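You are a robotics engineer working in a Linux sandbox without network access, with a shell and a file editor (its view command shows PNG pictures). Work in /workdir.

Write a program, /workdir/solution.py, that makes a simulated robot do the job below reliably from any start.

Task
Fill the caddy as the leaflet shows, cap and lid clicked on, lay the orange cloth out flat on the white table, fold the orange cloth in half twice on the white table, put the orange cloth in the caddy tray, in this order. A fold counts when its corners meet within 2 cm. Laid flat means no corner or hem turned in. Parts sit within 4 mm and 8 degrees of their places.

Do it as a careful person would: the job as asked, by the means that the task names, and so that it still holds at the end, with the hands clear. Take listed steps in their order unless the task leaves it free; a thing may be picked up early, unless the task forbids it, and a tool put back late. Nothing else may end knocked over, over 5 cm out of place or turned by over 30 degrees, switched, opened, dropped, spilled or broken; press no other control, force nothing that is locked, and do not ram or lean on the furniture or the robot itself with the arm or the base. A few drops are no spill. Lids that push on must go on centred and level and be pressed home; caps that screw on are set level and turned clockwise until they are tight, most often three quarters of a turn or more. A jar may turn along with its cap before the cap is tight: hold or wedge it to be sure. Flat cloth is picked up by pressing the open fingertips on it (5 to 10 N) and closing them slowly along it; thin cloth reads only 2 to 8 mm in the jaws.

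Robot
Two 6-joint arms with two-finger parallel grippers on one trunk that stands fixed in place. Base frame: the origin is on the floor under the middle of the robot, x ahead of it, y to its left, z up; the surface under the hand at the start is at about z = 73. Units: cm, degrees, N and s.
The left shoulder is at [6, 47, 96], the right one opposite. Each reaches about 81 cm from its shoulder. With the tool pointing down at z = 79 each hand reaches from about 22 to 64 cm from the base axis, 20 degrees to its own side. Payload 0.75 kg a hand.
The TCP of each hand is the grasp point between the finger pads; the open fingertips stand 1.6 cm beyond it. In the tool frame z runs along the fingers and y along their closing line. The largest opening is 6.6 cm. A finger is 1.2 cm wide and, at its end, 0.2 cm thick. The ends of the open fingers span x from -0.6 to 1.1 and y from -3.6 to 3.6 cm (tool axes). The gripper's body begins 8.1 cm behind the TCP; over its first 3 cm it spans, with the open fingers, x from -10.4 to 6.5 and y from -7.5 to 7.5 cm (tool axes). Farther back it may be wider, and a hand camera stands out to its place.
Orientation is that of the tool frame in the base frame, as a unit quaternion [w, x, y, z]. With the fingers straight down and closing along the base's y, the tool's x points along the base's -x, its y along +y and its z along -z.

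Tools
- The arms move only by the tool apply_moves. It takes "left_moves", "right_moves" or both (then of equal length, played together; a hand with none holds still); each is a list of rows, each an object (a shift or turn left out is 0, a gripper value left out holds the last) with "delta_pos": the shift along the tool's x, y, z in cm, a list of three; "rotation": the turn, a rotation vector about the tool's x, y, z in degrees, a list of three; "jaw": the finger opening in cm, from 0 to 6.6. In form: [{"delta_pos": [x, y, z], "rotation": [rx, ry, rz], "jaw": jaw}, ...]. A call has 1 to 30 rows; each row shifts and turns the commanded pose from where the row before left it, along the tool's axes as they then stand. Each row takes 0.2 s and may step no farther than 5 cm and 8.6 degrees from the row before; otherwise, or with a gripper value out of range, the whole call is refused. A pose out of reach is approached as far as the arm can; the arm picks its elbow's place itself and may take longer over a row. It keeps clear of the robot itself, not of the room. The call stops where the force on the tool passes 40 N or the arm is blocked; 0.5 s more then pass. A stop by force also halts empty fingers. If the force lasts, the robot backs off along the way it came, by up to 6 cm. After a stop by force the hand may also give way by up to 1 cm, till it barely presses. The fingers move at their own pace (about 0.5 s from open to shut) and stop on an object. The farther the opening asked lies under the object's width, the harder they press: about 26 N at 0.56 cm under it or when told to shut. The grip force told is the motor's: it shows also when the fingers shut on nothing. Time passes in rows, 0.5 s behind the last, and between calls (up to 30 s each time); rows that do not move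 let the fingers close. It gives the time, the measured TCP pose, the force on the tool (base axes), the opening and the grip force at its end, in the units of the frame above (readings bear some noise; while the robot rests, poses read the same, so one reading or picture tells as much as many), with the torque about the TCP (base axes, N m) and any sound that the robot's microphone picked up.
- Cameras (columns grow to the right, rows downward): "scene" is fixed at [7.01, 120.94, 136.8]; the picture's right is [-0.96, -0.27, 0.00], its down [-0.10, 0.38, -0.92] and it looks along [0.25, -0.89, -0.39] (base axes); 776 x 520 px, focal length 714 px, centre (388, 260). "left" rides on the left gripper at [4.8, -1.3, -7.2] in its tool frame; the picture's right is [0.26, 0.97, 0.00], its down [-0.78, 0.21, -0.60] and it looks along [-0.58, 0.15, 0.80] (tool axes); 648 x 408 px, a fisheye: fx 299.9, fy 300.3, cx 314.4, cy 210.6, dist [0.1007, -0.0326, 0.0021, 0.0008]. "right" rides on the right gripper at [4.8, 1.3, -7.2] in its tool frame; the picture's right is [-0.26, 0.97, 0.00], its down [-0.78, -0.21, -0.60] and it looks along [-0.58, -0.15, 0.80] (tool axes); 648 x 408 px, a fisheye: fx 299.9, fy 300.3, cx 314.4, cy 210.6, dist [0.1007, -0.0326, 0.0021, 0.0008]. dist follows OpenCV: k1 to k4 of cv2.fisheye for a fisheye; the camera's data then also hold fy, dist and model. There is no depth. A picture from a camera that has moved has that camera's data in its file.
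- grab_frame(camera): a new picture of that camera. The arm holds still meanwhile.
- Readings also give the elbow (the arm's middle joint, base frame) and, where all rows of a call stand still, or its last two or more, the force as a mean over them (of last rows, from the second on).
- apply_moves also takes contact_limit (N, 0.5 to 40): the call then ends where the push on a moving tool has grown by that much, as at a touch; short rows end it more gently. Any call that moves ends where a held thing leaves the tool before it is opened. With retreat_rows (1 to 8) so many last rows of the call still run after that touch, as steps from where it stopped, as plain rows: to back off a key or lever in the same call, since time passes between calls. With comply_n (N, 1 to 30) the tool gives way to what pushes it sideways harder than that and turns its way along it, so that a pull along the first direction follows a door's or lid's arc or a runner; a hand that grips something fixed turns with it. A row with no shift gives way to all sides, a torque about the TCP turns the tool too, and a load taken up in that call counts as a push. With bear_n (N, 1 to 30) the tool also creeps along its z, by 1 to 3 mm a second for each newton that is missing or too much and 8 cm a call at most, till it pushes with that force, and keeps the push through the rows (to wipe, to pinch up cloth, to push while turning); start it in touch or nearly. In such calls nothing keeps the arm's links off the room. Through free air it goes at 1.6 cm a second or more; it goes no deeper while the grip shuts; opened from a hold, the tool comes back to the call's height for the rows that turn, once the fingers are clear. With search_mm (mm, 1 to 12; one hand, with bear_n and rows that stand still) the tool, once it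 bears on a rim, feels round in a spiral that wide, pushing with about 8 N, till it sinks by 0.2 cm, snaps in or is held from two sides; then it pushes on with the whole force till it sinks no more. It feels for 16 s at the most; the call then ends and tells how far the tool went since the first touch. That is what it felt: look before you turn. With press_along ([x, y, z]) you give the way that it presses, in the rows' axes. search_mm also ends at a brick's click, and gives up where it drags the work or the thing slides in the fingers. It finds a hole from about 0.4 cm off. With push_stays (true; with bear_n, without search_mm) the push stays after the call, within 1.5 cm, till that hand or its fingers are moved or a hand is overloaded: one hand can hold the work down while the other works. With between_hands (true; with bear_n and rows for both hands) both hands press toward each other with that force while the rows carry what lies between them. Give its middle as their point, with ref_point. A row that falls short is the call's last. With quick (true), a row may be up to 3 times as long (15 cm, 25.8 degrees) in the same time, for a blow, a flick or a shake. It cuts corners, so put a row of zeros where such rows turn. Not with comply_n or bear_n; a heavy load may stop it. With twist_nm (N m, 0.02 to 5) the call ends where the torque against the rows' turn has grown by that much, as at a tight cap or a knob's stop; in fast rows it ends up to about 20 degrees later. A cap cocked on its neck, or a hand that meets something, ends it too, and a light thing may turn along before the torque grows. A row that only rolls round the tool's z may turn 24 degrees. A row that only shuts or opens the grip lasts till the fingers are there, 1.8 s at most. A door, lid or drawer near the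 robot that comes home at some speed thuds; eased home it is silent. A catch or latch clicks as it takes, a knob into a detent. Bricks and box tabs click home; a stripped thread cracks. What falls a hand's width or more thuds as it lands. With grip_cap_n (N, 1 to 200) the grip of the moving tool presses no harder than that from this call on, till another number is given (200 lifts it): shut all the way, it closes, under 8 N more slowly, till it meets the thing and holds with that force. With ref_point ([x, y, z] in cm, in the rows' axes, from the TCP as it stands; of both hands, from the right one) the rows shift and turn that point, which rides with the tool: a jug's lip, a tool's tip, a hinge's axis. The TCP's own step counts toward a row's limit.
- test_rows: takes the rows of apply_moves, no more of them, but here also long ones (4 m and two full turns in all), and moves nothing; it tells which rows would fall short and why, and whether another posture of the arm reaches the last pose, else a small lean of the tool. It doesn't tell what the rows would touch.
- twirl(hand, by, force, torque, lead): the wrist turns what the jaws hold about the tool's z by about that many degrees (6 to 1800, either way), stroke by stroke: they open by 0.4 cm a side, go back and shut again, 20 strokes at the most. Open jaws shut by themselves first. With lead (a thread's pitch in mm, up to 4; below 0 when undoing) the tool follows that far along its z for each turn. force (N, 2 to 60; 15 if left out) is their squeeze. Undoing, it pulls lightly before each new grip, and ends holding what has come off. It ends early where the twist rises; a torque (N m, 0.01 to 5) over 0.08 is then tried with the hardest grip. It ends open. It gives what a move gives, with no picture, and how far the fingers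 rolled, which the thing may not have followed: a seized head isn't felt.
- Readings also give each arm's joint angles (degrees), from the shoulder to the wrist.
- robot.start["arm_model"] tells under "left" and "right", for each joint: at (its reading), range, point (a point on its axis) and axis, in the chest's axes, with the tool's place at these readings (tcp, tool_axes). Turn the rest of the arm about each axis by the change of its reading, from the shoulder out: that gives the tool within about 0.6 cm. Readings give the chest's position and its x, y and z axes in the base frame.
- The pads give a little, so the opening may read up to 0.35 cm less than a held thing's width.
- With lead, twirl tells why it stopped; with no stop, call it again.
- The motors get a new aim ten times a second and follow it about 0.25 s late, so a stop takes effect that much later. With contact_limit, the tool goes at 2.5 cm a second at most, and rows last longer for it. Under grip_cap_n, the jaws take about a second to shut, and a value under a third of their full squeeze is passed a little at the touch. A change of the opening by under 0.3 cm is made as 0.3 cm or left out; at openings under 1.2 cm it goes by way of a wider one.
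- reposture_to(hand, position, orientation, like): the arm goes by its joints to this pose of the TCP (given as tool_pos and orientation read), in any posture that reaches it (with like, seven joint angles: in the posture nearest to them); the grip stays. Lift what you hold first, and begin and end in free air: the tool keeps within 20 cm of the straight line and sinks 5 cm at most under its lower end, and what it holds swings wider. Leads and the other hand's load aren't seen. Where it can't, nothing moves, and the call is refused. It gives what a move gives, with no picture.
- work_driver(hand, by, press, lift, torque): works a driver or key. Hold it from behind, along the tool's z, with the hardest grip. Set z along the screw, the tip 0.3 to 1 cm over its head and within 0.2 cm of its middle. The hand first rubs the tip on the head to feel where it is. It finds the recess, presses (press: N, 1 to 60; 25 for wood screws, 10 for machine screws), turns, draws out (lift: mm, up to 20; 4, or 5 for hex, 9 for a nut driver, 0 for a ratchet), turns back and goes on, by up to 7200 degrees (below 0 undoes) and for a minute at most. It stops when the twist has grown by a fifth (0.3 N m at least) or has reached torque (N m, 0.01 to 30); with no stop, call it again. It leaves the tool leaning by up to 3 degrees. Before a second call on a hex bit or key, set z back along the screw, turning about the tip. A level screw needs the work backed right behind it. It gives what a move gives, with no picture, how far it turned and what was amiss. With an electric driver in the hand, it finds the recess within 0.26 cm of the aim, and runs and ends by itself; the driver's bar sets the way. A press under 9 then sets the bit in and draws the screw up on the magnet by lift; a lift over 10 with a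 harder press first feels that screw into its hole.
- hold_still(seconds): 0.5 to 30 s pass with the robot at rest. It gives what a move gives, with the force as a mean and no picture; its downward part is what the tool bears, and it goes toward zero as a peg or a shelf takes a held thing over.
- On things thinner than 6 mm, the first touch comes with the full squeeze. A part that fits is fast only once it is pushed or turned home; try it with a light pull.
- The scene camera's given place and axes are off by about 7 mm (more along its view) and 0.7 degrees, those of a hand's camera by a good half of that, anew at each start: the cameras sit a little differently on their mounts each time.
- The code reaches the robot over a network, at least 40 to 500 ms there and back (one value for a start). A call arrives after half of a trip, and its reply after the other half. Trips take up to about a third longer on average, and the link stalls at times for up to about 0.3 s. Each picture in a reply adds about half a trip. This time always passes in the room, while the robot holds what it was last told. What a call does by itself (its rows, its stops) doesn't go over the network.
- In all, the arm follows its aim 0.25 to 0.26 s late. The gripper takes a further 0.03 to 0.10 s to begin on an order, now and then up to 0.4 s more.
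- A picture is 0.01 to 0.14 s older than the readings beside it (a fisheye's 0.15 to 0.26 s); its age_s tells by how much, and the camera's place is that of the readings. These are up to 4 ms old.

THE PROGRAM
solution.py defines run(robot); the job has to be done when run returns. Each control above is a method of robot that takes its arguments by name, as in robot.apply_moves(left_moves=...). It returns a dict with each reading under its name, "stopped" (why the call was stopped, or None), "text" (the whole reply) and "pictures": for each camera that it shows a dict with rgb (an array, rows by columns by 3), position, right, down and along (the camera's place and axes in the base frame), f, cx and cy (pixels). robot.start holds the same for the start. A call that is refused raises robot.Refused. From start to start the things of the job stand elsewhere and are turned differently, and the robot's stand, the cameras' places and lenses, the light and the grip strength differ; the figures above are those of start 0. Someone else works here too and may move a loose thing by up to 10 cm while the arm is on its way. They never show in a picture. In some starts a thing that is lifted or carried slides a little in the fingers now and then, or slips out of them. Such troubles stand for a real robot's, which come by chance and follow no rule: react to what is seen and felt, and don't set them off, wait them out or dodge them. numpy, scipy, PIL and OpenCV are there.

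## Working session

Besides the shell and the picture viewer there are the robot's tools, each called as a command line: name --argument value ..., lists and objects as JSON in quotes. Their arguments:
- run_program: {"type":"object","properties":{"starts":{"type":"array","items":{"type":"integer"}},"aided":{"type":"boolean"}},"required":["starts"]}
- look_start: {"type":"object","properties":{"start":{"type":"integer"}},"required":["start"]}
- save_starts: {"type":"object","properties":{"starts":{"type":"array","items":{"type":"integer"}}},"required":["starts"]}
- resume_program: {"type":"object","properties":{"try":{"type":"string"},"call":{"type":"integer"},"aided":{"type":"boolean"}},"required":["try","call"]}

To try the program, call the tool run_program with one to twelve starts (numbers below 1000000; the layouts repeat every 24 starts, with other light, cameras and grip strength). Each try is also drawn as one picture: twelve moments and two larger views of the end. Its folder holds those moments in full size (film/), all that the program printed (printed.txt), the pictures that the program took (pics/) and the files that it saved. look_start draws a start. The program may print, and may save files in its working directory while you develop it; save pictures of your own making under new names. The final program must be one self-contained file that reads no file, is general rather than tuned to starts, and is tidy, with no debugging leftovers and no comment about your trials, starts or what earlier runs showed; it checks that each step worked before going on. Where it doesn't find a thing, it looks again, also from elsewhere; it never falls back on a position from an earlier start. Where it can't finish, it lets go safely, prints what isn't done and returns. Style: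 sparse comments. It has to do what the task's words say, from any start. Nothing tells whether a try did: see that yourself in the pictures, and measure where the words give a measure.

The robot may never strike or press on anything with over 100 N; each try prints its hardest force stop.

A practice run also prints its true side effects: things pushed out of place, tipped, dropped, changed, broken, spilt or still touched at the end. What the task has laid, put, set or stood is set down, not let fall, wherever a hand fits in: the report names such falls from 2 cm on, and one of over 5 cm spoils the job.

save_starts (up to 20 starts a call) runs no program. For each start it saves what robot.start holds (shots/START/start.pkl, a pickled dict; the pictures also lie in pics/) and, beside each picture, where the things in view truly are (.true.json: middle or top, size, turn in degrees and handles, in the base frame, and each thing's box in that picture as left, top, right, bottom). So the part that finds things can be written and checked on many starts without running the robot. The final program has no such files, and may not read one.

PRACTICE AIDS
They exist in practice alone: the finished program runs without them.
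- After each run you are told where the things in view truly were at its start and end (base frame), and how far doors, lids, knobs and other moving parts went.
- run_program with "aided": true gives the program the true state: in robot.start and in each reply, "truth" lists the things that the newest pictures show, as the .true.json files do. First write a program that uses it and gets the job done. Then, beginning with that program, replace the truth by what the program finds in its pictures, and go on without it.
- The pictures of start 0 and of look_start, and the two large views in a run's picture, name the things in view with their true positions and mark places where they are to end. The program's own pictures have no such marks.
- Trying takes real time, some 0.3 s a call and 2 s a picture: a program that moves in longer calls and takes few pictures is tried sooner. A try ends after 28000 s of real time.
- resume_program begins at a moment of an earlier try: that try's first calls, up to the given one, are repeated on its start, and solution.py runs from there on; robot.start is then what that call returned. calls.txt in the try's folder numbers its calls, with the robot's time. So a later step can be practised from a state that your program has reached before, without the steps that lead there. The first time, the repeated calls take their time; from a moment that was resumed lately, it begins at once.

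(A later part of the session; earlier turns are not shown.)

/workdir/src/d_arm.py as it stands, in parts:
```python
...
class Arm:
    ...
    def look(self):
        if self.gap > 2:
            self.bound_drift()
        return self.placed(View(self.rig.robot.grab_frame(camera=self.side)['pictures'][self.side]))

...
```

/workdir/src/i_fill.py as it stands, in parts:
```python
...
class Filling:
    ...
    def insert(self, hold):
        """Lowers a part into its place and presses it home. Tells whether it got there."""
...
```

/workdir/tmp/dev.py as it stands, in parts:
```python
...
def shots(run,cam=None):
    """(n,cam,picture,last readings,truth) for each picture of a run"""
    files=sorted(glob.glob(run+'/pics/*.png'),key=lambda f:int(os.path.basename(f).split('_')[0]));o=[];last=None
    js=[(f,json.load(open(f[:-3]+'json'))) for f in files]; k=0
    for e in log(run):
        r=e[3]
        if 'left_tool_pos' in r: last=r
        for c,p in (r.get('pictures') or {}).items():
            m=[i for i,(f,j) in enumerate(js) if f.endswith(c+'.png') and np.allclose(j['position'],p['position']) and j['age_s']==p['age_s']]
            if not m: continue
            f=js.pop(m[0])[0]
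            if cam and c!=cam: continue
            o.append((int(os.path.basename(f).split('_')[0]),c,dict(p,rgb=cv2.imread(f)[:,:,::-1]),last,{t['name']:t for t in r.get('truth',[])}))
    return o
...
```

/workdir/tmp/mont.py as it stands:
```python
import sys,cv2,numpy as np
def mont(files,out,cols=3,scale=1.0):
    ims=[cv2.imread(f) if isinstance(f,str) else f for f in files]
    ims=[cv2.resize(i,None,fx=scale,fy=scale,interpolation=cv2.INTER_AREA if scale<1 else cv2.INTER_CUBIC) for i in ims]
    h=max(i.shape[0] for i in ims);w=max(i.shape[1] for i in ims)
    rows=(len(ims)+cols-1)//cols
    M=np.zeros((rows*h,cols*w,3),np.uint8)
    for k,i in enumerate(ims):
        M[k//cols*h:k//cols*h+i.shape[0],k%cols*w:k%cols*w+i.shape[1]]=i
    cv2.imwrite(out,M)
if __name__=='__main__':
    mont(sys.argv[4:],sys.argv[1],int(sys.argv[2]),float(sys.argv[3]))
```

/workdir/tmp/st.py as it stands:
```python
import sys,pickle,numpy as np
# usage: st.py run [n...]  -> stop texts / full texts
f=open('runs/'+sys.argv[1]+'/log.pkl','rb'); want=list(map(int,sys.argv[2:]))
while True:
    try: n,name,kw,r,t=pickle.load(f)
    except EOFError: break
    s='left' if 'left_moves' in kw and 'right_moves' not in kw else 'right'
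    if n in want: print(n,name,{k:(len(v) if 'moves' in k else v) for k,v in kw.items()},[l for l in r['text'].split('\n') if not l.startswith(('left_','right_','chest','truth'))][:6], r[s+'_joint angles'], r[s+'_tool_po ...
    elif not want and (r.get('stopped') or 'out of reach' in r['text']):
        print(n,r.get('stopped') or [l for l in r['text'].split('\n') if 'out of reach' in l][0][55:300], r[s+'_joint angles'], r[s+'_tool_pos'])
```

```bash
cd /workdir && for s in 0 2 7 12 13 16 17; do echo "== $s"; grep -E "poised|lowered|searched|seated|bring|Trouble|Error|LOST|NOT|DONE" runs/029_start$s/notes.txt | sed 's/the right tool went since the first touch//; s/  */ /g' | cut -c1-110 | head -26; done
```

```text
== 0
 bring tin yaw 18.14 pitch 7.79
37 poised [ 0.03 -0.01 1.44] [-0.2 0. ] 4.24 []
38 lowered [0.11 0.01 1.2 ] [-0.4 -0.3] 4.24 []
39 searched [ 0.04 -0.04 0.24] [-0.7 -0.4] 4.24 [': [-0.07, -0.06, -0.97]']
 bring lid yaw 47.48 pitch 7.28
57 poised [0.06 0.03 0.98] [-0.7 0.1] 4.64 []
58 lowered [-0. -0.09 0.25] [-1. 0.6] 4.64 []
59 searched [ 0.44 0.33 -1.82] [-2.8 -0.3] 4.36 [': [0.31, 0.38, -1.87]', 'heard: snap']
 bring brush yaw 68.14 pitch 7.92
78 poised [0. 0.01 3.3 ] [-1.3 0.4] 1.16 []
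79 lowered [0.02 0.05 2.76] [-1.2 0.1] 1.16 []
80 searched [0.18 0.18 2.6 ] [-1.9 -0.2] 1.16 [': [0.09, 0.08, -0.19]']
88 poised [0.07 0.01 3.25] [-1.1 0.5] 1.16 []
89 lowered [0.01 0.11 2.81] [-1.1 -0. ] 1.16 []
90 searched [-0.02 0.08 2.54] [-1.5 -0.2] 1.16 [': [-0.03, -0.09, -0.27]']
97 poised [-0.09 -0.01 3.14] [-0.5 0.4] 1.16 []
98 lowered [0.18 0.27 2.79] [-1.5 -0.2] 1.2 []
99 searched [0.22 0.1 2.62] [-1.8 -0.6] 1.16 [': [0.03, -0.27, -0.2]']
108 poised [ 0.14 -0.15 3.26] [-1.3 0.6] 1.16 []
109 lowered [-0.16 0.18 2.83] [-0.9 -0.3] 1.16 []
110 searched [ 0.1 -0.38 2.6 ] [-1.4 -0.5] 1.16 [': [0.26, -0.6, -0.2]']
120 poised [ 0.15 -0.29 3.31] [-1.5 0.9] 1.16 []
121 lowered [-0.23 -0.26 2.44] [-1.1 0.7] 1.16 []
122 seated [0.43 0.12 2.36] [-2.4 -0.8] 1.2 []
 bring spray yaw 58.26 pitch 6.32
145 poised [-0.3 -0.13 2.86] [2.5 0.9] 3.04 []
== 2
 bring tin yaw 25.73 pitch 8.05
26 poised [ 0.03 -0.03 1.65] [-0.2 0. ] 4.25 []
27 lowered [0.01 0.01 0.98] [-0.4 -0.4] 4.25 []
28 searched [0.04 0. 0.09] [-0.3 -0.4] 4.23 [': [0.05, 0.02, -0.93]']
 bring lid yaw 41.05 pitch 7.95
42 LOST lid [ 60.63 -33.78 88.31]
 bring lid yaw -33.94 pitch 7.95
60 poised [-0.06 -0.08 1.02] [0. 0.2] 4.66 []
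61 lowered [-0.01 0.13 0.36] [-0.5 -0.4] 4.66 []
62 searched [ 0.29 -0.17 -1.47] [-1. -0.2] 4.34 [': [0.26, -0.27, -1.59]', 'heard: snap']
 bring brush yaw 61.58 pitch 7.93
79 poised [0.05 0.04 3.43] [0.1 0.3] 1.17 []
80 lowered [0.37 0.31 2.88] [-0.9 -0.4] 1.17 []
81 searched [0.37 0.37 2.46] [-1.8 -0.8] 1.19 [': [-0.08, 0.0, -0.43]']
82 seated [1.25 1.71 2.06] [-4.8 -2.4] 1.19 []
 bring spray yaw 51.96 pitch 7.28
 CADDY NOT SEEN
 bring spray yaw 51.22 pitch 7.28
 yaw = self.bring(hold) if yaw is None else yaw
 File "solution.py", line 1131, in bring
 raise Trouble('the place of the %s is out of reach' % part.name)
<run_path>.Trouble: the place of the spray is out of reach
== 7
 bring tin yaw -29.12 pitch 8.32
28 poised [0.08 0.21 1.53] [-0.5 -0. ] 4.28 []
29 lowered [-0.09 0. 0.22] [-0.2 0.1] 4.28 []
 bring lid yaw 30.93 pitch 7.4
48 poised [-0.08 0.03 1.34] [ 0.3 -0.4] 4.66 []
49 lowered [-0.07 -0.04 0.14] [ 0.3 -0.4] 4.66 []
50 searched [ 0.44 0.17 -1.57] [-1.5 -0.8] 4.33 [': [0.4, 0.21, -1.68]', 'heard: snap']
 bring brush yaw 52.26 pitch 8.34
66 poised [ 0.04 -0.03 3.58] [-0.3 0. ] 1.17 []
67 lowered [-0.2 0.02 2.61] [ 0.2 -0.1] 1.17 []
68 searched [-0.03 0.02 2.37] [-1. -0.1] 1.17 [': [0.01, -0.01, -0.23]']
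69 seated [0.57 0.29 1.62] [-2.9 -0.7] 1.22 []
 bring spray yaw -31.66 pitch 6.01
88 poised [ 0.01 -0.12 3.28] [1.3 1.3] 3.03 []
89 lowered [ 0.23 -0.03 3.13] [0.4 0.8] 3.03 []
90 searched [0.39 0.03 3. ] [-0. 0.6] 2.99 [': [0.02, 0.02, -0.11]']
96 poised [-0.1 -0.07 3.49] [0.2 0.4] 2.99 []
97 lowered [-0.22 0.15 2.29] [-0.1 0.5] 2.99 []
98 seated [-0.24 0.1 0.16] [-0.3 0.5] 2.99 []
 bring cap yaw 58.08 pitch 8.01
115 poised [-0. 0.01 2.46] [0.2 0.7] 2.84 []
116 lowered [-0.01 0.17 1.41] [-0.2 0.2] 2.84 []
117 searched [ 0.25 0.14 -0.29] [-0.8 -0.5] 2.84 [': [0.07, 0.02, -0.12]', 'heard: snap']
DONE 277.1
== 12
 bring tin yaw 30.77 pitch 8.01
25 poised [ 0.32 -0.06 1.74] [-0.6 -0.4] 4.26 []
26 lowered [0.16 0.01 1.14] [-0.5 -0.9] 4.26 []
27 searched [ 0.03 -0.09 0.21] [-0.4 -0.5] 4.26 [': [-0.09, -0.07, -0.94]']
 bring lid yaw 46.11 pitch 7.87
64 poised [0.06 0.13 1.19] [-0.4 -0.1] 4.66 []
65 lowered [0.05 0.14 0.93] [-0.7 -0.1] 4.66 ['heard: snap']
66 searched [-0.08 0.21 0.94] [-0.6 1. ] 4.66 [': [-0.14, 0.14, 0.01]']
 bring brush yaw 36.19 pitch 10.95
 CADDY NOT SEEN
 bring brush yaw 39.57 pitch 10.95
93 poised [0.7 0.76 2.02] [ 0.5 -0.3] 1.15 []
94 lowered [0.8 0.82 0.83] [ 0. -0.5] 1.15 []
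101 poised [0.08 0.07 3.6 ] [-0.1 -0.4] 1.15 []
102 lowered [0.24 0.01 2.82] [-0.6 -0.4] 1.15 []
103 searched [ 0.11 -0.08 2.66] [-1.6 -0.9] 1.15 [': [-0.23, -0.17, -0.16]']
110 poised [-0.05 0.09 3.17] [ 0.1 -0.4] 1.15 []
111 lowered [0.23 0.16 2.75] [-0.6 -0.7] 1.15 []
112 searched [0.22 0.04 2.65] [-1.2 -1.2] 1.15 [': [-0.06, -0.17, -0.12]']
120 poised [-0.01 -0.08 3.32] [0.1 0. ] 1.15 []
121 lowered [0.08 0.14 2.66] [-0.2 -0.6] 1.15 []
122 searched [0.13 0.18 2.5 ] [-0.6 -1. ] 1.15 [': [-0.01, -0.05, -0.15]']
129 poised [-0. 0.05 3.1 ] [-0. -0.2] 1.15 []
130 lowered [0.23 0.19 2.73] [-0.2 -0.9] 1.15 []
131 searched [-0.09 0.05 2.56] [-0.8 -1.5] 1.15 [': [-0.33, -0.25, -0.15]']
 raise Trouble('the %s would not go into its place' % part.name)
== 13
 bring tin yaw 17.59 pitch 8.08
28 poised [ 0.05 -0.05 1.51] [-0.1 -0.1] 4.27 []
29 lowered [0.07 0.03 1.04] [0.3 0. ] 4.27 []
30 searched [0.1 0. 0.05] [-0.9 -0.2] 4.27 [': [-0.04, -0.04, -0.99]']
 bring lid yaw 32.37 pitch 7.86
47 poised [0.05 0.07 1.14] [0.2 0.3] 4.66 []
48 lowered [0.26 0. 0.59] [-0.3 0.5] 4.66 []
49 searched [ 0.79 0.34 -1.89] [-1.7 0.2] 4.26 [': [0.45, 0.29, -2.49]']
53 poised [-0.08 0.03 1.24] [-0.2 0.1] 4.26 []
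54 lowered [-0. 0.03 0.03] [0.1 0.2] 4.26 []
55 searched [ 0.45 0.06 -1.96] [-2.7 -0.6] 4.26 [': [0.01, -0.09, -0.06]']
65 poised [-0.14 -0.07 1.41] [1.2 0.2] 4.26 []
66 lowered [-0.37 -0.08 -0.09] [1.8 0.3] 4.26 []
67 searched [ 0.59 0.3 -1.72] [0.6 1.3] 4.25 [': [0.85, 0.44, -1.03]', 'heard: snap']
 bring brush yaw 52.82 pitch 8.1
86 poised [-0.04 -0. 3.6 ] [-0.3 0.4] 1.16 []
87 lowered [0.17 0.33 2.88] [-1.1 -0.3] 1.18 []
88 searched [0.28 0.36 2.69] [-1.7 -0.6] 1.18 [': [-0.02, -0.02, -0.21]']
97 poised [-0.06 -0.04 3.37] [-0. 0.2] 1.18 []
98 lowered [0.27 0.27 2.7 ] [-0.7 -0.2] 1.18 []
99 searched [0.17 0.23 2.51] [-1.5 -0.4] 1.18 [': [-0.23, -0.11, -0.2]']
108 poised [-0.01 0.06 3.41] [-0.2 0.5] 1.18 []
109 lowered [0.17 0.24 2.65] [-0.7 -0.3] 1.18 []
110 searched [ 0.3 1.28 -0.75] [-5.1 -0.5] 1.18 [': [-0.37, 0.95, -3.5]']
119 poised [-0.09 0.13 3.56] [-0. 1.1] 1.18 []
120 lowered [0.16 0.15 2.62] [-0.3 0.6] 1.18 []
== 16
 bring tin yaw -28.88 pitch 8.18
28 poised [0.02 0.01 1.59] [0. 0.5] 4.22 []
29 lowered [0.11 0.03 1.04] [-0.4 0.1] 4.22 []
30 searched [ 0.07 -0.04 0.14] [-0.2 0.3] 4.22 [': [-0.01, -0.03, -0.93]']
 bring lid yaw 46.05 pitch 7.8
43 LOST lid [ 49.43 -35.92 88.37]
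 bring lid yaw 46.05 pitch 8.15
60 poised [0.03 0.06 1.14] [ 0.5 -0.3] 4.64 []
61 lowered [0.26 0.03 0.74] [ 0. -0.3] 4.64 []
62 searched [0.57 0.06 0.76] [-0. -0.5] 4.64 [': [0.29, 0.04, -0.01]']
68 poised [-0.04 -0.08 1.32] [-0.2 -0.2] 4.64 []
69 lowered [ 0.1 -0.11 0.89] [-0.7 0.2] 4.64 []
70 searched [ 0.05 -0.27 0.89] [-0.7 0.1] 4.64 [': [-0.08, -0.14, -0.01]']
77 poised [-0.09 0.04 1.15] [ 0.5 -0.1] 4.64 []
78 lowered [ 0.16 -0.04 0.81] [-0.6 -0.1] 4.64 []
79 searched [-0.4 -0.6 0.83] [-1.6 -0.1] 4.62 [': [-0.59, -0.58, 0.0]']
86 poised [-0.16 0.04 0.96] [ 0.2 -0.1] 4.6 []
87 lowered [-0.01 -0.01 0.73] [-0.3 -0.1] 4.62 []
88 searched [-0.67 -0.65 0.75] [-0.6 -0. ] 4.6 [': [-0.64, -0.65, 0.0]']
95 poised [0.07 0.06 0.85] [-0.2 0.1] 4.6 []
96 lowered [0.2 0.06 0.7 ] [-0.5 -0.3] 4.6 []
97 searched [-0.01 0.19 0.78] [0.5 0.3] 4.6 [': [-0.18, 0.17, 0.04]']
 raise Trouble('the %s would not go into its place' % part.name)
<run_path>.Trouble: the lid would not go into its place
== 17
 bring tin yaw 22.02 pitch 8.04
28 poised [ 0.05 -0.04 1.62] [ 0.1 -0.6] 4.22 []
29 lowered [0.11 0. 1.2 ] [-0.5 -0.6] 4.22 []
30 searched [0.41 0.12 0.28] [-0.5 -0.5] 4.22 [': [0.32, 0.11, -0.92]']
 bring lid yaw 37.06 pitch 8.26
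48 poised [-0.08 -0.06 1.14] [ 0.2 -0.1] 4.64 []
49 lowered [ 0.19 -0.01 0.97] [-0.6 -0.3] 4.64 []
50 searched [ 0.94 0.42 -1.67] [-1.3 -2.9] 4.16 [': [0.65, 0.36, -2.63]']
52 LOST lid [ 58.2 -25.55 78.92]
 bring lid yaw 67.62 pitch 13.35
72 poised [-0.03 0.06 0.74] [-1.2 0.1] 4.51 []
73 lowered [0.28 0.12 0.39] [-1.1 -0.5] 4.51 []
74 searched [0.27 0.12 0.09] [-1. -0.1] 4.48 [': [-0.02, -0.02, -0.27]']
 bring lid yaw 37.15 pitch 13.35
86 poised [-0.62 -0.18 1.33] [1.8 0.7] 4.48 []
87 lowered [-0.45 -0.14 0.19] [1.4 0.4] 4.48 []
88 searched [ 0.59 0.33 -1.36] [-3.5 -0.8] 4.26 [': [0.64, 0.47, -1.5]']
93 poised [0.06 0.02 1.23] [-0.1 0.4] 4.26 []
94 lowered [0.19 0.07 0.38] [-0.6 0.4] 4.26 []
95 searched [ 0.63 0.42 -1.59] [-3. -1.] 4.22 [': [0.15, 0.2, -1.2]']
99 poised [0.08 0.05 1.22] [-0.3 -0.3] 4.22 []
100 lowered [0.11 0.04 0.26] [-0.5 -0.3] 4.22 []
101 searched [-0.27 -0.2 -1.75] [-2.9 -1.7] 4.22 [': [-0.63, -0.35, -0.06]']
 raise Trouble('the %s would not go into its place' % part.name)
<run_path>.Trouble: the lid would not go into its place
```

```bash
cd /workdir && cat tmp/mm.py; ls runs/029_start5/pics | grep png | tr '\n' ' '; grep -n "grab" runs/029_start5/calls.txt | cut -d' ' -f1-3 | cut -d: -f2 | tr '\n' ';'
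```

```text
import sys,cv2,glob,numpy as np
sys.path.insert(0,'/workdir/tmp')
from mont import mont
# usage: mm.py rundir cols scale [crop x0,y0,x1,y1|-] n n n ...
run,cols,sc,crop=sys.argv[1],int(sys.argv[2]),float(sys.argv[3]),sys.argv[4]
ims=[]
for n in sys.argv[5:]:
    f=glob.glob(f'{run}/pics/{int(n):03d}_*.png')[0]; im=cv2.imread(f)
    if 'scene' in f: im=cv2.resize(im[100:406,150:636],(648,408))
    if crop!='-':
        x0,y0,x1,y1=map(int,crop.split(',')); im=im[y0:y1,x0:x1]
    im=np.ascontiguousarray(np.clip((im/255.)**0.8*270,0,255).astype(np.uint8)); cv2.putText(im,n,(5,20),0,.7,(0,255,0),2); ims.append(im)
mont(ims,'tmp/m.png',cols,sc)
000_left.png 000_right.png 000_scene.png 004_right.png 006_right.png 009_right.png 013_left.png 017_right.png 021_right.png 027_right.png 031_right.png 041_right.png 046_right.png 054_right.png 057_right.png 067_right.png 070_right.png 074_right.png 082_right.png 084_right.png 095_right.png 099_right.png 108_right.png 111_right.png 121_left.png 125_left.png 131_left.png 139_right.png 142_right.png 149_right.png 152_right.png 3 5.7 s;5 9.0 s;7 12.5 s;10 19.3 s;13 27.3 s;17 31.6 s;21 39.5 s;24 44.8 s;32 59.6 s;36 65.2 s;42 75.5 s;45 79.0 s;52 93.3 s;55 96.3 s;58 100.4 s;64 111.4 s;66 114.0 s;74 143.7 s;78 149.7 s;84 160.4 s;87 164.7 s;95 181.1 s;99 186.0 s;104 194.8 s;111 208.8 s;114 211.8 s;120 221.4 s;123 225.5 s;
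```

```bash
cd /workdir && python3 tmp/mm.py runs/029_start5 3 1.3 120,20,520,340 67 70 74 82 84 95
```

```text
(no output)
```

View /workdir/tmp/m.png

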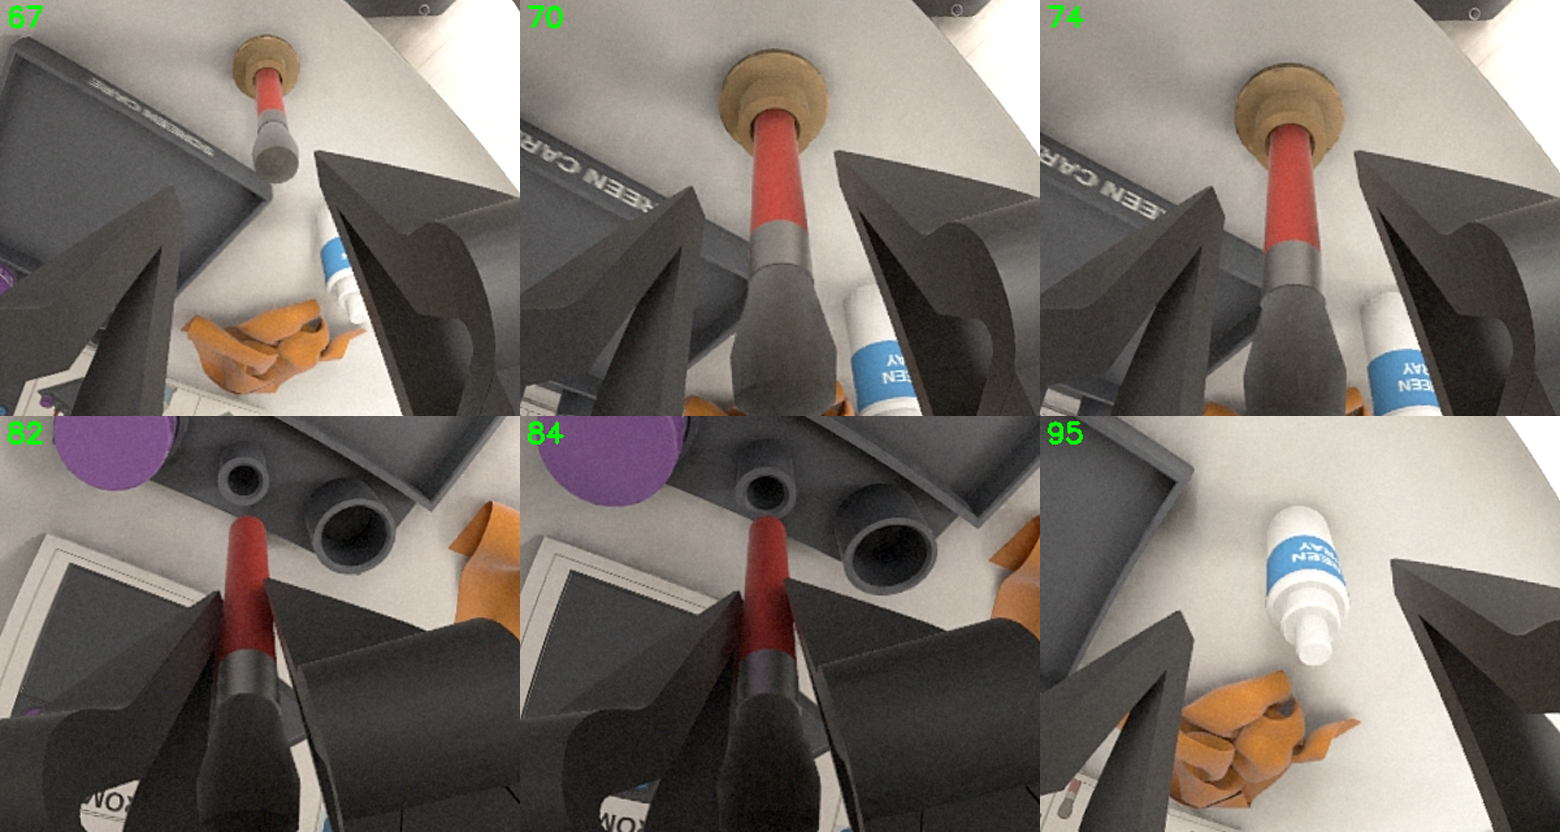

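```bash
cd /workdir && cat > tmp/mn.py <<'E'
import sys; sys.path.insert(0,'/workdir/tmp')
import cv2,numpy as np,glob,re,os
from mont import mont
# usage: mn.py cols scale crop|- run:call,call ...   (pictures by call number)
cols,sc,crop=int(sys.argv[1]),float(sys.argv[2]),sys.argv[3]; ims=[]
for a in sys.argv[4:]:
    run,ns=a.split(':'); d='runs/'+run
    calls=[int(l.split(':')[0].split()[-1]) if ':' in l.split()[0] else int(l.split()[0].rstrip('.:')) for l in open(d+'/calls.txt') if 'grab_frame' in l]
    files=sorted([f for f in glob.glob(d+'/pics/*.png') if not os.path.basename(f).startswith('000')],key=lambda f:int(os.path.basename(f).split('_')[0]))
    calls=calls[len(calls)-len(files):]
    for n in ns.split(','):
        if '-' in n: lo,hi=map(int,n.split('-')); ks=[k for k,c in enumerate(calls) if lo<=c<=hi]
        else: ks=[int(np.argmin([abs(c-int(n)) for c in calls]))]
        for k in ks:
            im=cv2.imread(files[k])
            if 'scene' in files[k]: im=cv2.resize(im[100:406,150:636],(648,408))
            if crop!='-':
                x0,y0,x1,y1=map(int,crop.split(',')); im=im[y0:y1,x0:x1]
            im=np.ascontiguousarray(np.clip((im/255.)**0.8*270,0,255).astype(np.uint8)); cv2.putText(im,run.split('start')[-1]+':'+str(calls[k]),(5,20),0,.7,(0,255,0),2); ims.append(im)
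mont(ims,'tmp/m.png',cols,sc)
E
head -3 runs/029_start16/calls.txt; grep -v creep runs/029_start16/notes.txt | sed -n 11,30p | cut -c1-220;  python3 tmp/st.py 029_start16 42 43 | cut -c1-600; python3 tmp/mn.py 4 0.95 120,20,520,340 029_start16:38-59 029_start2:36-59
```

```text
1 2.9 s apply_moves
2 2.9 s grab_frame
3 6.5 s apply_moves
28      poised [0.02 0.01 1.59] [0.  0.5] 4.22 []
29      lowered [0.11 0.03 1.04] [-0.4  0.1] 4.22 []
30 STOP stopped in row 4 (right hand): it sank and bears again, or is held from two sides; the com
30      searched [ 0.07 -0.04  0.14] [-0.2  0.3] 4.22 ['the right tool went since the first touch: [-0.01, -0.03, -0.93]']
34   pick right lid [ 33. -15.  75.   5.   8.   1.] seen [ 0.24  0.18 -0.14]
     close 1.00 [-0.13 -0.01 -0.03] miss [-0.31 -0.06 -0.44]
     gap 4.66 [0.36 0.   2.1 ] [-0.14 -0.   -0.99]
  bring lid yaw 46.05 pitch 7.8
43 STOP stopped in row 10 (right hand): the held thing left the tool; the commanded pose is now th
43   LOST lid [ 49.43 -35.92  88.37]
45   found lid [ 44.63 -37.29  73.01]
47   pick right lid [ 45. -37.  75.  44.   6.   6.] seen [-0.03  0.03  0.52]
     close 1.00 [-0.03  0.01 -0.05] miss [ 0.11 -0.24 -0.46]
     gap 4.64 [ 0.54 -0.    2.02] [-0.14  0.   -0.99]
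  bring lid yaw 46.05 pitch 8.15
     in hand 0.81 [-0.21 -0.05 -0.06] [-0.2 -0.3  0. ]
55     caddy 0.95 145 [ 45.39 -40.4   72.78] [-0.06 -0.15  0.5 ] off [0.41 0.18 5.14] [-0.1 -0.3]
     in hand 0.98 [ 0.07  0.04 -0.04] [-0.2 -0.1  0. ]
58     caddy 0.82 78 [ 45.28 -40.39  73.12] [0.21 0.44 0.58] off [-0.07 -0.04  1.39] [-0.2  0.4]
60      poised [0.03 0.06 1.14] [ 0.5 -0.3] 4.64 []
42 apply_moves {'right_moves': 5} ['time: 73.1', "right joints allow a turn about the tool's z of: [120.0, -230.0]"] [52.3, 28.2, 0.0, 107.3, -9.0, 39.6, 56.6] [33.43, -14.82, 78.44] [1.6, 1.1, -2.2]
43 apply_moves {'right_moves': 15} ['time: 76.1', "right joints allow a turn about the tool's z of: [190.0, -150.0]", 'heard: thud', 'stopped in row 10 (right hand): the held thing left the tool; the commanded pose is now the measured one'] [13.2, 18.5, 0.0, 96.6, 3.9, 57.6, -19.1] [49.43, -35.64, 90.05] [1.6, 0.1, 1.1]
```

View /workdir/tmp/m.png

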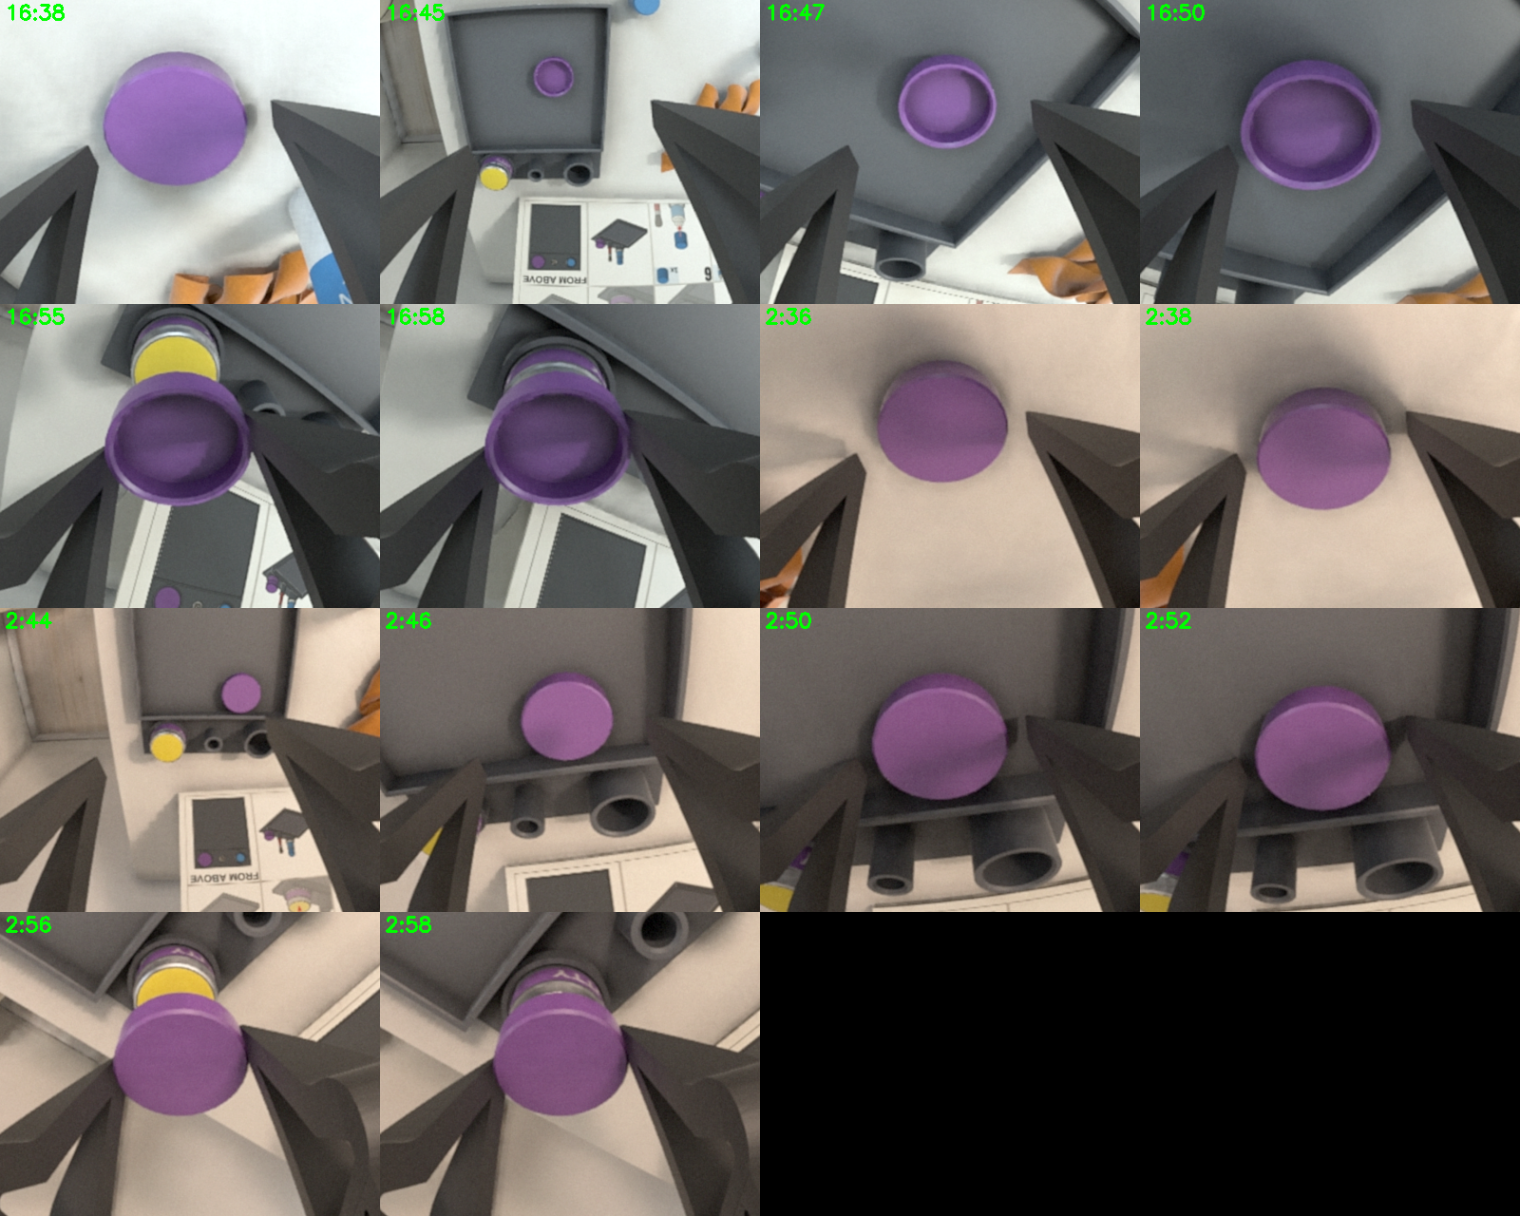

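```bash
cd /workdir && for s in 0 2 5 7 12 13 16 17; do echo "== $s"; grep -A1 -E "bring " runs/029_start$s/notes.txt | grep -v "^--" | paste - - | sed 's/  */ /g' | cut -c1-120; grep -E "caddy \[|NOT|relay |STOP.*(left the|reach|force|block)" runs/029_start$s/notes.txt | cut -c1-130; done; python3 tmp/st.py 029_start2 42 | cut -c1-400
```

```text
== 0
 bring tin yaw 18.14 pitch 7.79	 in hand 0.80 [ 0.03 -0.01 -0.07] [-0.5 0.2 0.1]
 bring lid yaw 47.48 pitch 7.28	 in hand 0.86 [-0.1 -0.04 0.01] [-0.4 -0.2 0. ]
 bring brush yaw 68.14 pitch 7.92	 in hand 0.97 [0.58 0.24 0.12] [-5.9 -2. 1.2]
 bring spray yaw 58.26 pitch 6.32	 in hand 1.00 [-0.14 0.02 -0.11] [-0.1 0. 0. ]
 bring cap yaw -16.43 pitch 22.29	 in hand 0.93 [ 0.17 -0.03 -0.06] [ 0.3 -0. -0.1]
caddy [ 47.22 -24.22] 3.05 0.87 [ 0.   0.4 -0.   2.4  0.1 -0.9  0.6  0.3  0.4  2.5 -3.6 -2. ] 0.32
== 2
 bring tin yaw 25.73 pitch 8.05	 in hand 0.84 [ 0.08 -0.03 -0.2 ] [-0.6 0. 0.1]
 bring lid yaw 41.05 pitch 7.95	42 STOP stopped in row 13 (right hand): the held thing left the tool; the commanded pose
 bring lid yaw -33.94 pitch 7.95	 in hand 0.87 [ 0.03 -0.08 0.08] [-0.2 -0.1 0. ]
 bring brush yaw 61.58 pitch 7.93	 in hand 1.00 [ 0.85 0.22 -0.04] [-7.6 -1.3 1.6]
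 bring spray yaw 51.96 pitch 7.28	93 STOP right hand out of re
 bring spray yaw 51.22 pitch 7.28	 in hand 0.90 [0.01 0.05 0. ] [-0. -0.4 0. ]
caddy [ 50.43 -30.4 ] -0.25 0.94 [-0.1 -0.3  0.2 -3.  -1.   3.8 -0.5 -0.4  0.2 -2.6  2.2  5.7] 0.41
42 STOP stopped in row 13 (right hand): the held thing left the tool; the commanded pose is now th
  CADDY NOT SEEN
== 5
 bring tin yaw 21.94 pitch 8.28	 in hand 0.82 [ 0.14 -0.04 -0.09] [-1.1 0.1 0.2]
 bring lid yaw 52.03 pitch 8.16	 in hand 0.88 [-0.16 -0.04 -0.07] [-0.4 -0.1 0.1]
 bring brush yaw 42.39 pitch 8.32	 in hand 0.98 [0.64 0.36 0.11] [-6.8 -3. 1.5]
 bring spray yaw 62.57 pitch 8.46	83 STOP right hand out of re
 bring cap yaw 62.44 pitch 11.01	 in hand 0.88 [-0. -0. -0.08] [ 0.2 -0.1 -0. ]
caddy [ 45.55 -20.26] 0.16 0.94 [-0.2  0.1  0.2 -1.6  0.5  4.4 -0.5 -0.3  0.2 -0.1  0.8  6. ] 0.34
  relay cap [32. -4. 73.] [ 36.18  15.51  75.62 -46.15   5.54  -5.77]
== 7
 bring tin yaw -29.12 pitch 8.32	 in hand 0.81 [ 0.04 -0. -0.04] [-1. 0. 0.2]
 bring lid yaw 30.93 pitch 7.4	 in hand 0.88 [-0.1 -0.05 -0.05] [-0.1 -0.2 0. ]
 bring brush yaw 52.26 pitch 8.34	 in hand 0.98 [0.74 0.33 0.24] [-7.6 -2.9 1.7]
 bring spray yaw -31.66 pitch 6.01	 in hand 1.00 [ 0.11 -0.01 0.02] [-0.1 0.6 0. ]
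 bring cap yaw 58.08 pitch 8.01	 in hand 0.86 [ 0.04 -0. -0.04] [ 0.1 -0.1 -0. ]
caddy [ 46.38 -40.26] -0.61 0.94 [-0.2 -0.   0.2  1.5  0.1 -0.3  0.9 -0.2  0.3  4.3 -2.5 -0.8] 0.12
== 12
 bring tin yaw 30.77 pitch 8.01	 in hand 0.80 [ 0.11 -0.05 -0.05] [-0.9 0.2 0.1]
 bring lid yaw 46.11 pitch 7.87	 in hand 0.88 [-0.05 -0.05 0.01] [-0.5 -0.3 0.1]
 bring brush yaw 36.19 pitch 10.95	 in hand 0.95 [0.73 0.28 0.23] [-6.9 -2.6 1.8]
 bring brush yaw 39.57 pitch 10.95	 in hand 0.95 [0.05 0.02 0.16] [ 0.3 -0. -0.1]
caddy [ 50.85 -25.15] 0.6 0.93 [ 0.1  0.2  0.1  2.   0.7 -1.2  0.2  0.2  0.5 -0.7 -2.8 -0.9] 0.24
  relay lid [40.  0. 73.] [ 45.31  15.7   75.13 -38.47   6.26  -4.98]
  CADDY NOT SEEN
== 13
 bring tin yaw 17.59 pitch 8.08	 in hand 0.67 [ 0.19 -0.04 -0.14] [-1. 0.5 0.2]
 bring lid yaw 32.37 pitch 7.86	 in hand 0.83 [-0.01 -0.05 -0.03] [-0. -0.2 0. ]
 bring brush yaw 52.82 pitch 8.1	 in hand 0.98 [0.82 0.28 0.14] [-7.4 -2.4 1.6]
 bring spray yaw -16.52 pitch 20.57	135 STOP right hand out of re
 bring cap yaw 58.38 pitch 7.5	 in hand 0.90 [-0.04 -0.02 -0.03] [ 0.1 -0.1 -0. ]
caddy [ 45.45 -24.96] 0.71 0.91 [-0.1  0.1  0.1  3.1  0.6  1.8 -0.3 -0.1  0.4  0.7  0.7  0.1] 0.34
== 16
 bring tin yaw -28.88 pitch 8.18	 in hand 0.70 [ 0.13 -0.02 0.31] [-1.1 0.1 0.2]
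 bring lid yaw 46.05 pitch 7.8	43 STOP stopped in row 10 (right hand): the held thing left the tool; the commanded pose 
 bring lid yaw 46.05 pitch 8.15	 in hand 0.81 [-0.21 -0.05 -0.06] [-0.2 -0.3 0. ]
caddy [ 45.74 -40.26] 0.36 0.89 [-0.2  0.2  0.2 -0.2  1.1 -3.6  0.1 -0.3  0.  -0.9  0.4  2.4] 0.33
43 STOP stopped in row 10 (right hand): the held thing left the tool; the commanded pose is now th
== 17
 bring tin yaw 22.02 pitch 8.04	 in hand 0.80 [ 0.13 -0.03 -0.17] [-1. 0.3 0.2]
 bring lid yaw 37.06 pitch 8.26	 in hand 0.91 [-0.21 -0.05 -0.08] [-0.4 -0.4 0.1]
 bring lid yaw 67.62 pitch 13.35	 in hand 0.86 [ 0.13 -0.01 -0.03] [ 0. 0.3 -0. ]
 bring lid yaw 37.15 pitch 13.35	 in hand 0.30 [0. 0. 0.] [0. 0. 0.]
caddy [ 45.71 -20.3 ] 0.85 0.94 [-0.2  0.4  0.1  0.9  3.  -0.1  0.  -0.   0.4 -1.1 -1.6 -0.4] 0.25
42 apply_moves {'right_moves': 16} ['time: 71.2', "right joints allow a turn about the tool's z of: [200.0, -140.0]", 'heard: thud', 'stopped in row 13 (right hand): the held thing left the tool; the commanded pose is now the measured one'] [11.6, 40.6, 0.0, 59.5, 6.7, 70.4, -26.8] [61.31, -33.4, 90.03] [3.2, 0.4, 0.2]
```

```bash
cd /workdir && grep -v creep runs/029_start12/notes.txt | sed -n '/pick right lid/,$p' | head -34 | cut -c1-150; python3 tmp/mn.py 4 0.7 - 029_start12:55-92 029_start2:88-102
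```

```text
48   pick right lid [ 41.   1.  75. 114.  -3.   7.] seen [-0.34 -0.66  0.46]
     close 0.94 [ 0.15 -0.07  0.29] miss [-0.08 -0.21 -0.26]
     gap 4.66 [ 0.43 -0.    2.11] [-0.14  0.   -0.99]
  bring lid yaw 46.11 pitch 7.87
     in hand 0.88 [-0.05 -0.05  0.01] [-0.5 -0.3  0.1]
58     caddy 0.84 114 [ 50.9  -24.67  73.42] [-0.51 -0.2   0.36] off [ 0.12 -0.49  5.06] [-0.3 -0.9]
     in hand 0.88 [ 0.07  0.05 -0.06] [ 0.2  0.1 -0. ]
61     caddy 0.78 91 [ 51.04 -24.76  72.56] [-0.1  -0.29  0.4 ] off [0.02 0.15 2.79] [-0.8  0.7]
64      poised [0.06 0.13 1.19] [-0.4 -0.1] 4.66 []
65      lowered [0.05 0.14 0.93] [-0.7 -0.1] 4.66 ['heard: snap']
66      searched [-0.08  0.21  0.94] [-0.6  1. ] 4.66 ['the right tool went since the first touch: [-0.14, 0.14, 0.01]']
70   pick right brush [ 37. -21.  80.  40.   8.   7.] seen [-0.27 -0.29 -0.01]
     close 0.76 [-0.21 -0.19  0.49] miss [ 0.   -0.33  0.17]
     gap 1.15 [ 1.49 -0.    6.11] [-0.19 -0.   -0.98]
  bring brush yaw 36.19 pitch 10.95
     in hand 0.95 [0.73 0.28 0.23] [-6.9 -2.6  1.8]
  CADDY NOT SEEN
  bring brush yaw 39.57 pitch 10.95
     in hand 0.95 [0.05 0.02 0.16] [ 0.3 -0.  -0.1]
84     caddy 0.94 167 [ 48.75 -22.67  73.67] [ 0.16 -0.17  6.04] off [0.94 1.94 4.96] [ 0.7 -0.8]
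     in hand 0.91 [-0.09 -0.02  0.08] [ 0.5  0.  -0.1]
87     caddy 0.88 166 [ 48.75 -22.68  73.69] [0.36 0.05 6.15] off [0.65 0.79 2.38] [-0.1 -0.1]
     in hand 0.93 [-0.01 -0.01  0.03] [-0. -0.  0.]
90     caddy 0.91 172 [ 48.76 -22.66  73.67] [0.32 0.01 6.11] off [0.7  0.72 2.46] [0.5 0.3]
93      poised [0.7  0.76 2.02] [ 0.5 -0.3] 1.15 []
94      lowered [0.8  0.82 0.83] [ 0.  -0.5] 1.15 []
     in hand 0.98 [0.06 0.01 0.  ] [-0.6 -0.1  0.2]
98     caddy 0.94 177 [ 48.69 -22.75  73.67] [ 0.22 -0.01  6.13] off [-0.14 -0.21  4.31] [0.4 0.4]
101      poised [0.08 0.07 3.6 ] [-0.1 -0.4] 1.15 []
102      lowered [0.24 0.01 2.82] [-0.6 -0.4] 1.15 []
103      searched [ 0.11 -0.08  2.66] [-1.6 -0.9] 1.15 ['the right tool went since the first touch: [-0.23, -0.17, -0.16]']
     in hand 0.98 [ 0.05  0.   -0.12] [-1.  -0.   0.3]
107     caddy 0.84 163 [ 48.7  -22.68  73.67] [ 0.31 -0.02  6.02] off [-0.35 -0.3   2.76] [2.1 0.9]
110      poised [-0.05  0.09  3.17] [ 0.1 -0.4] 1.15 []
```

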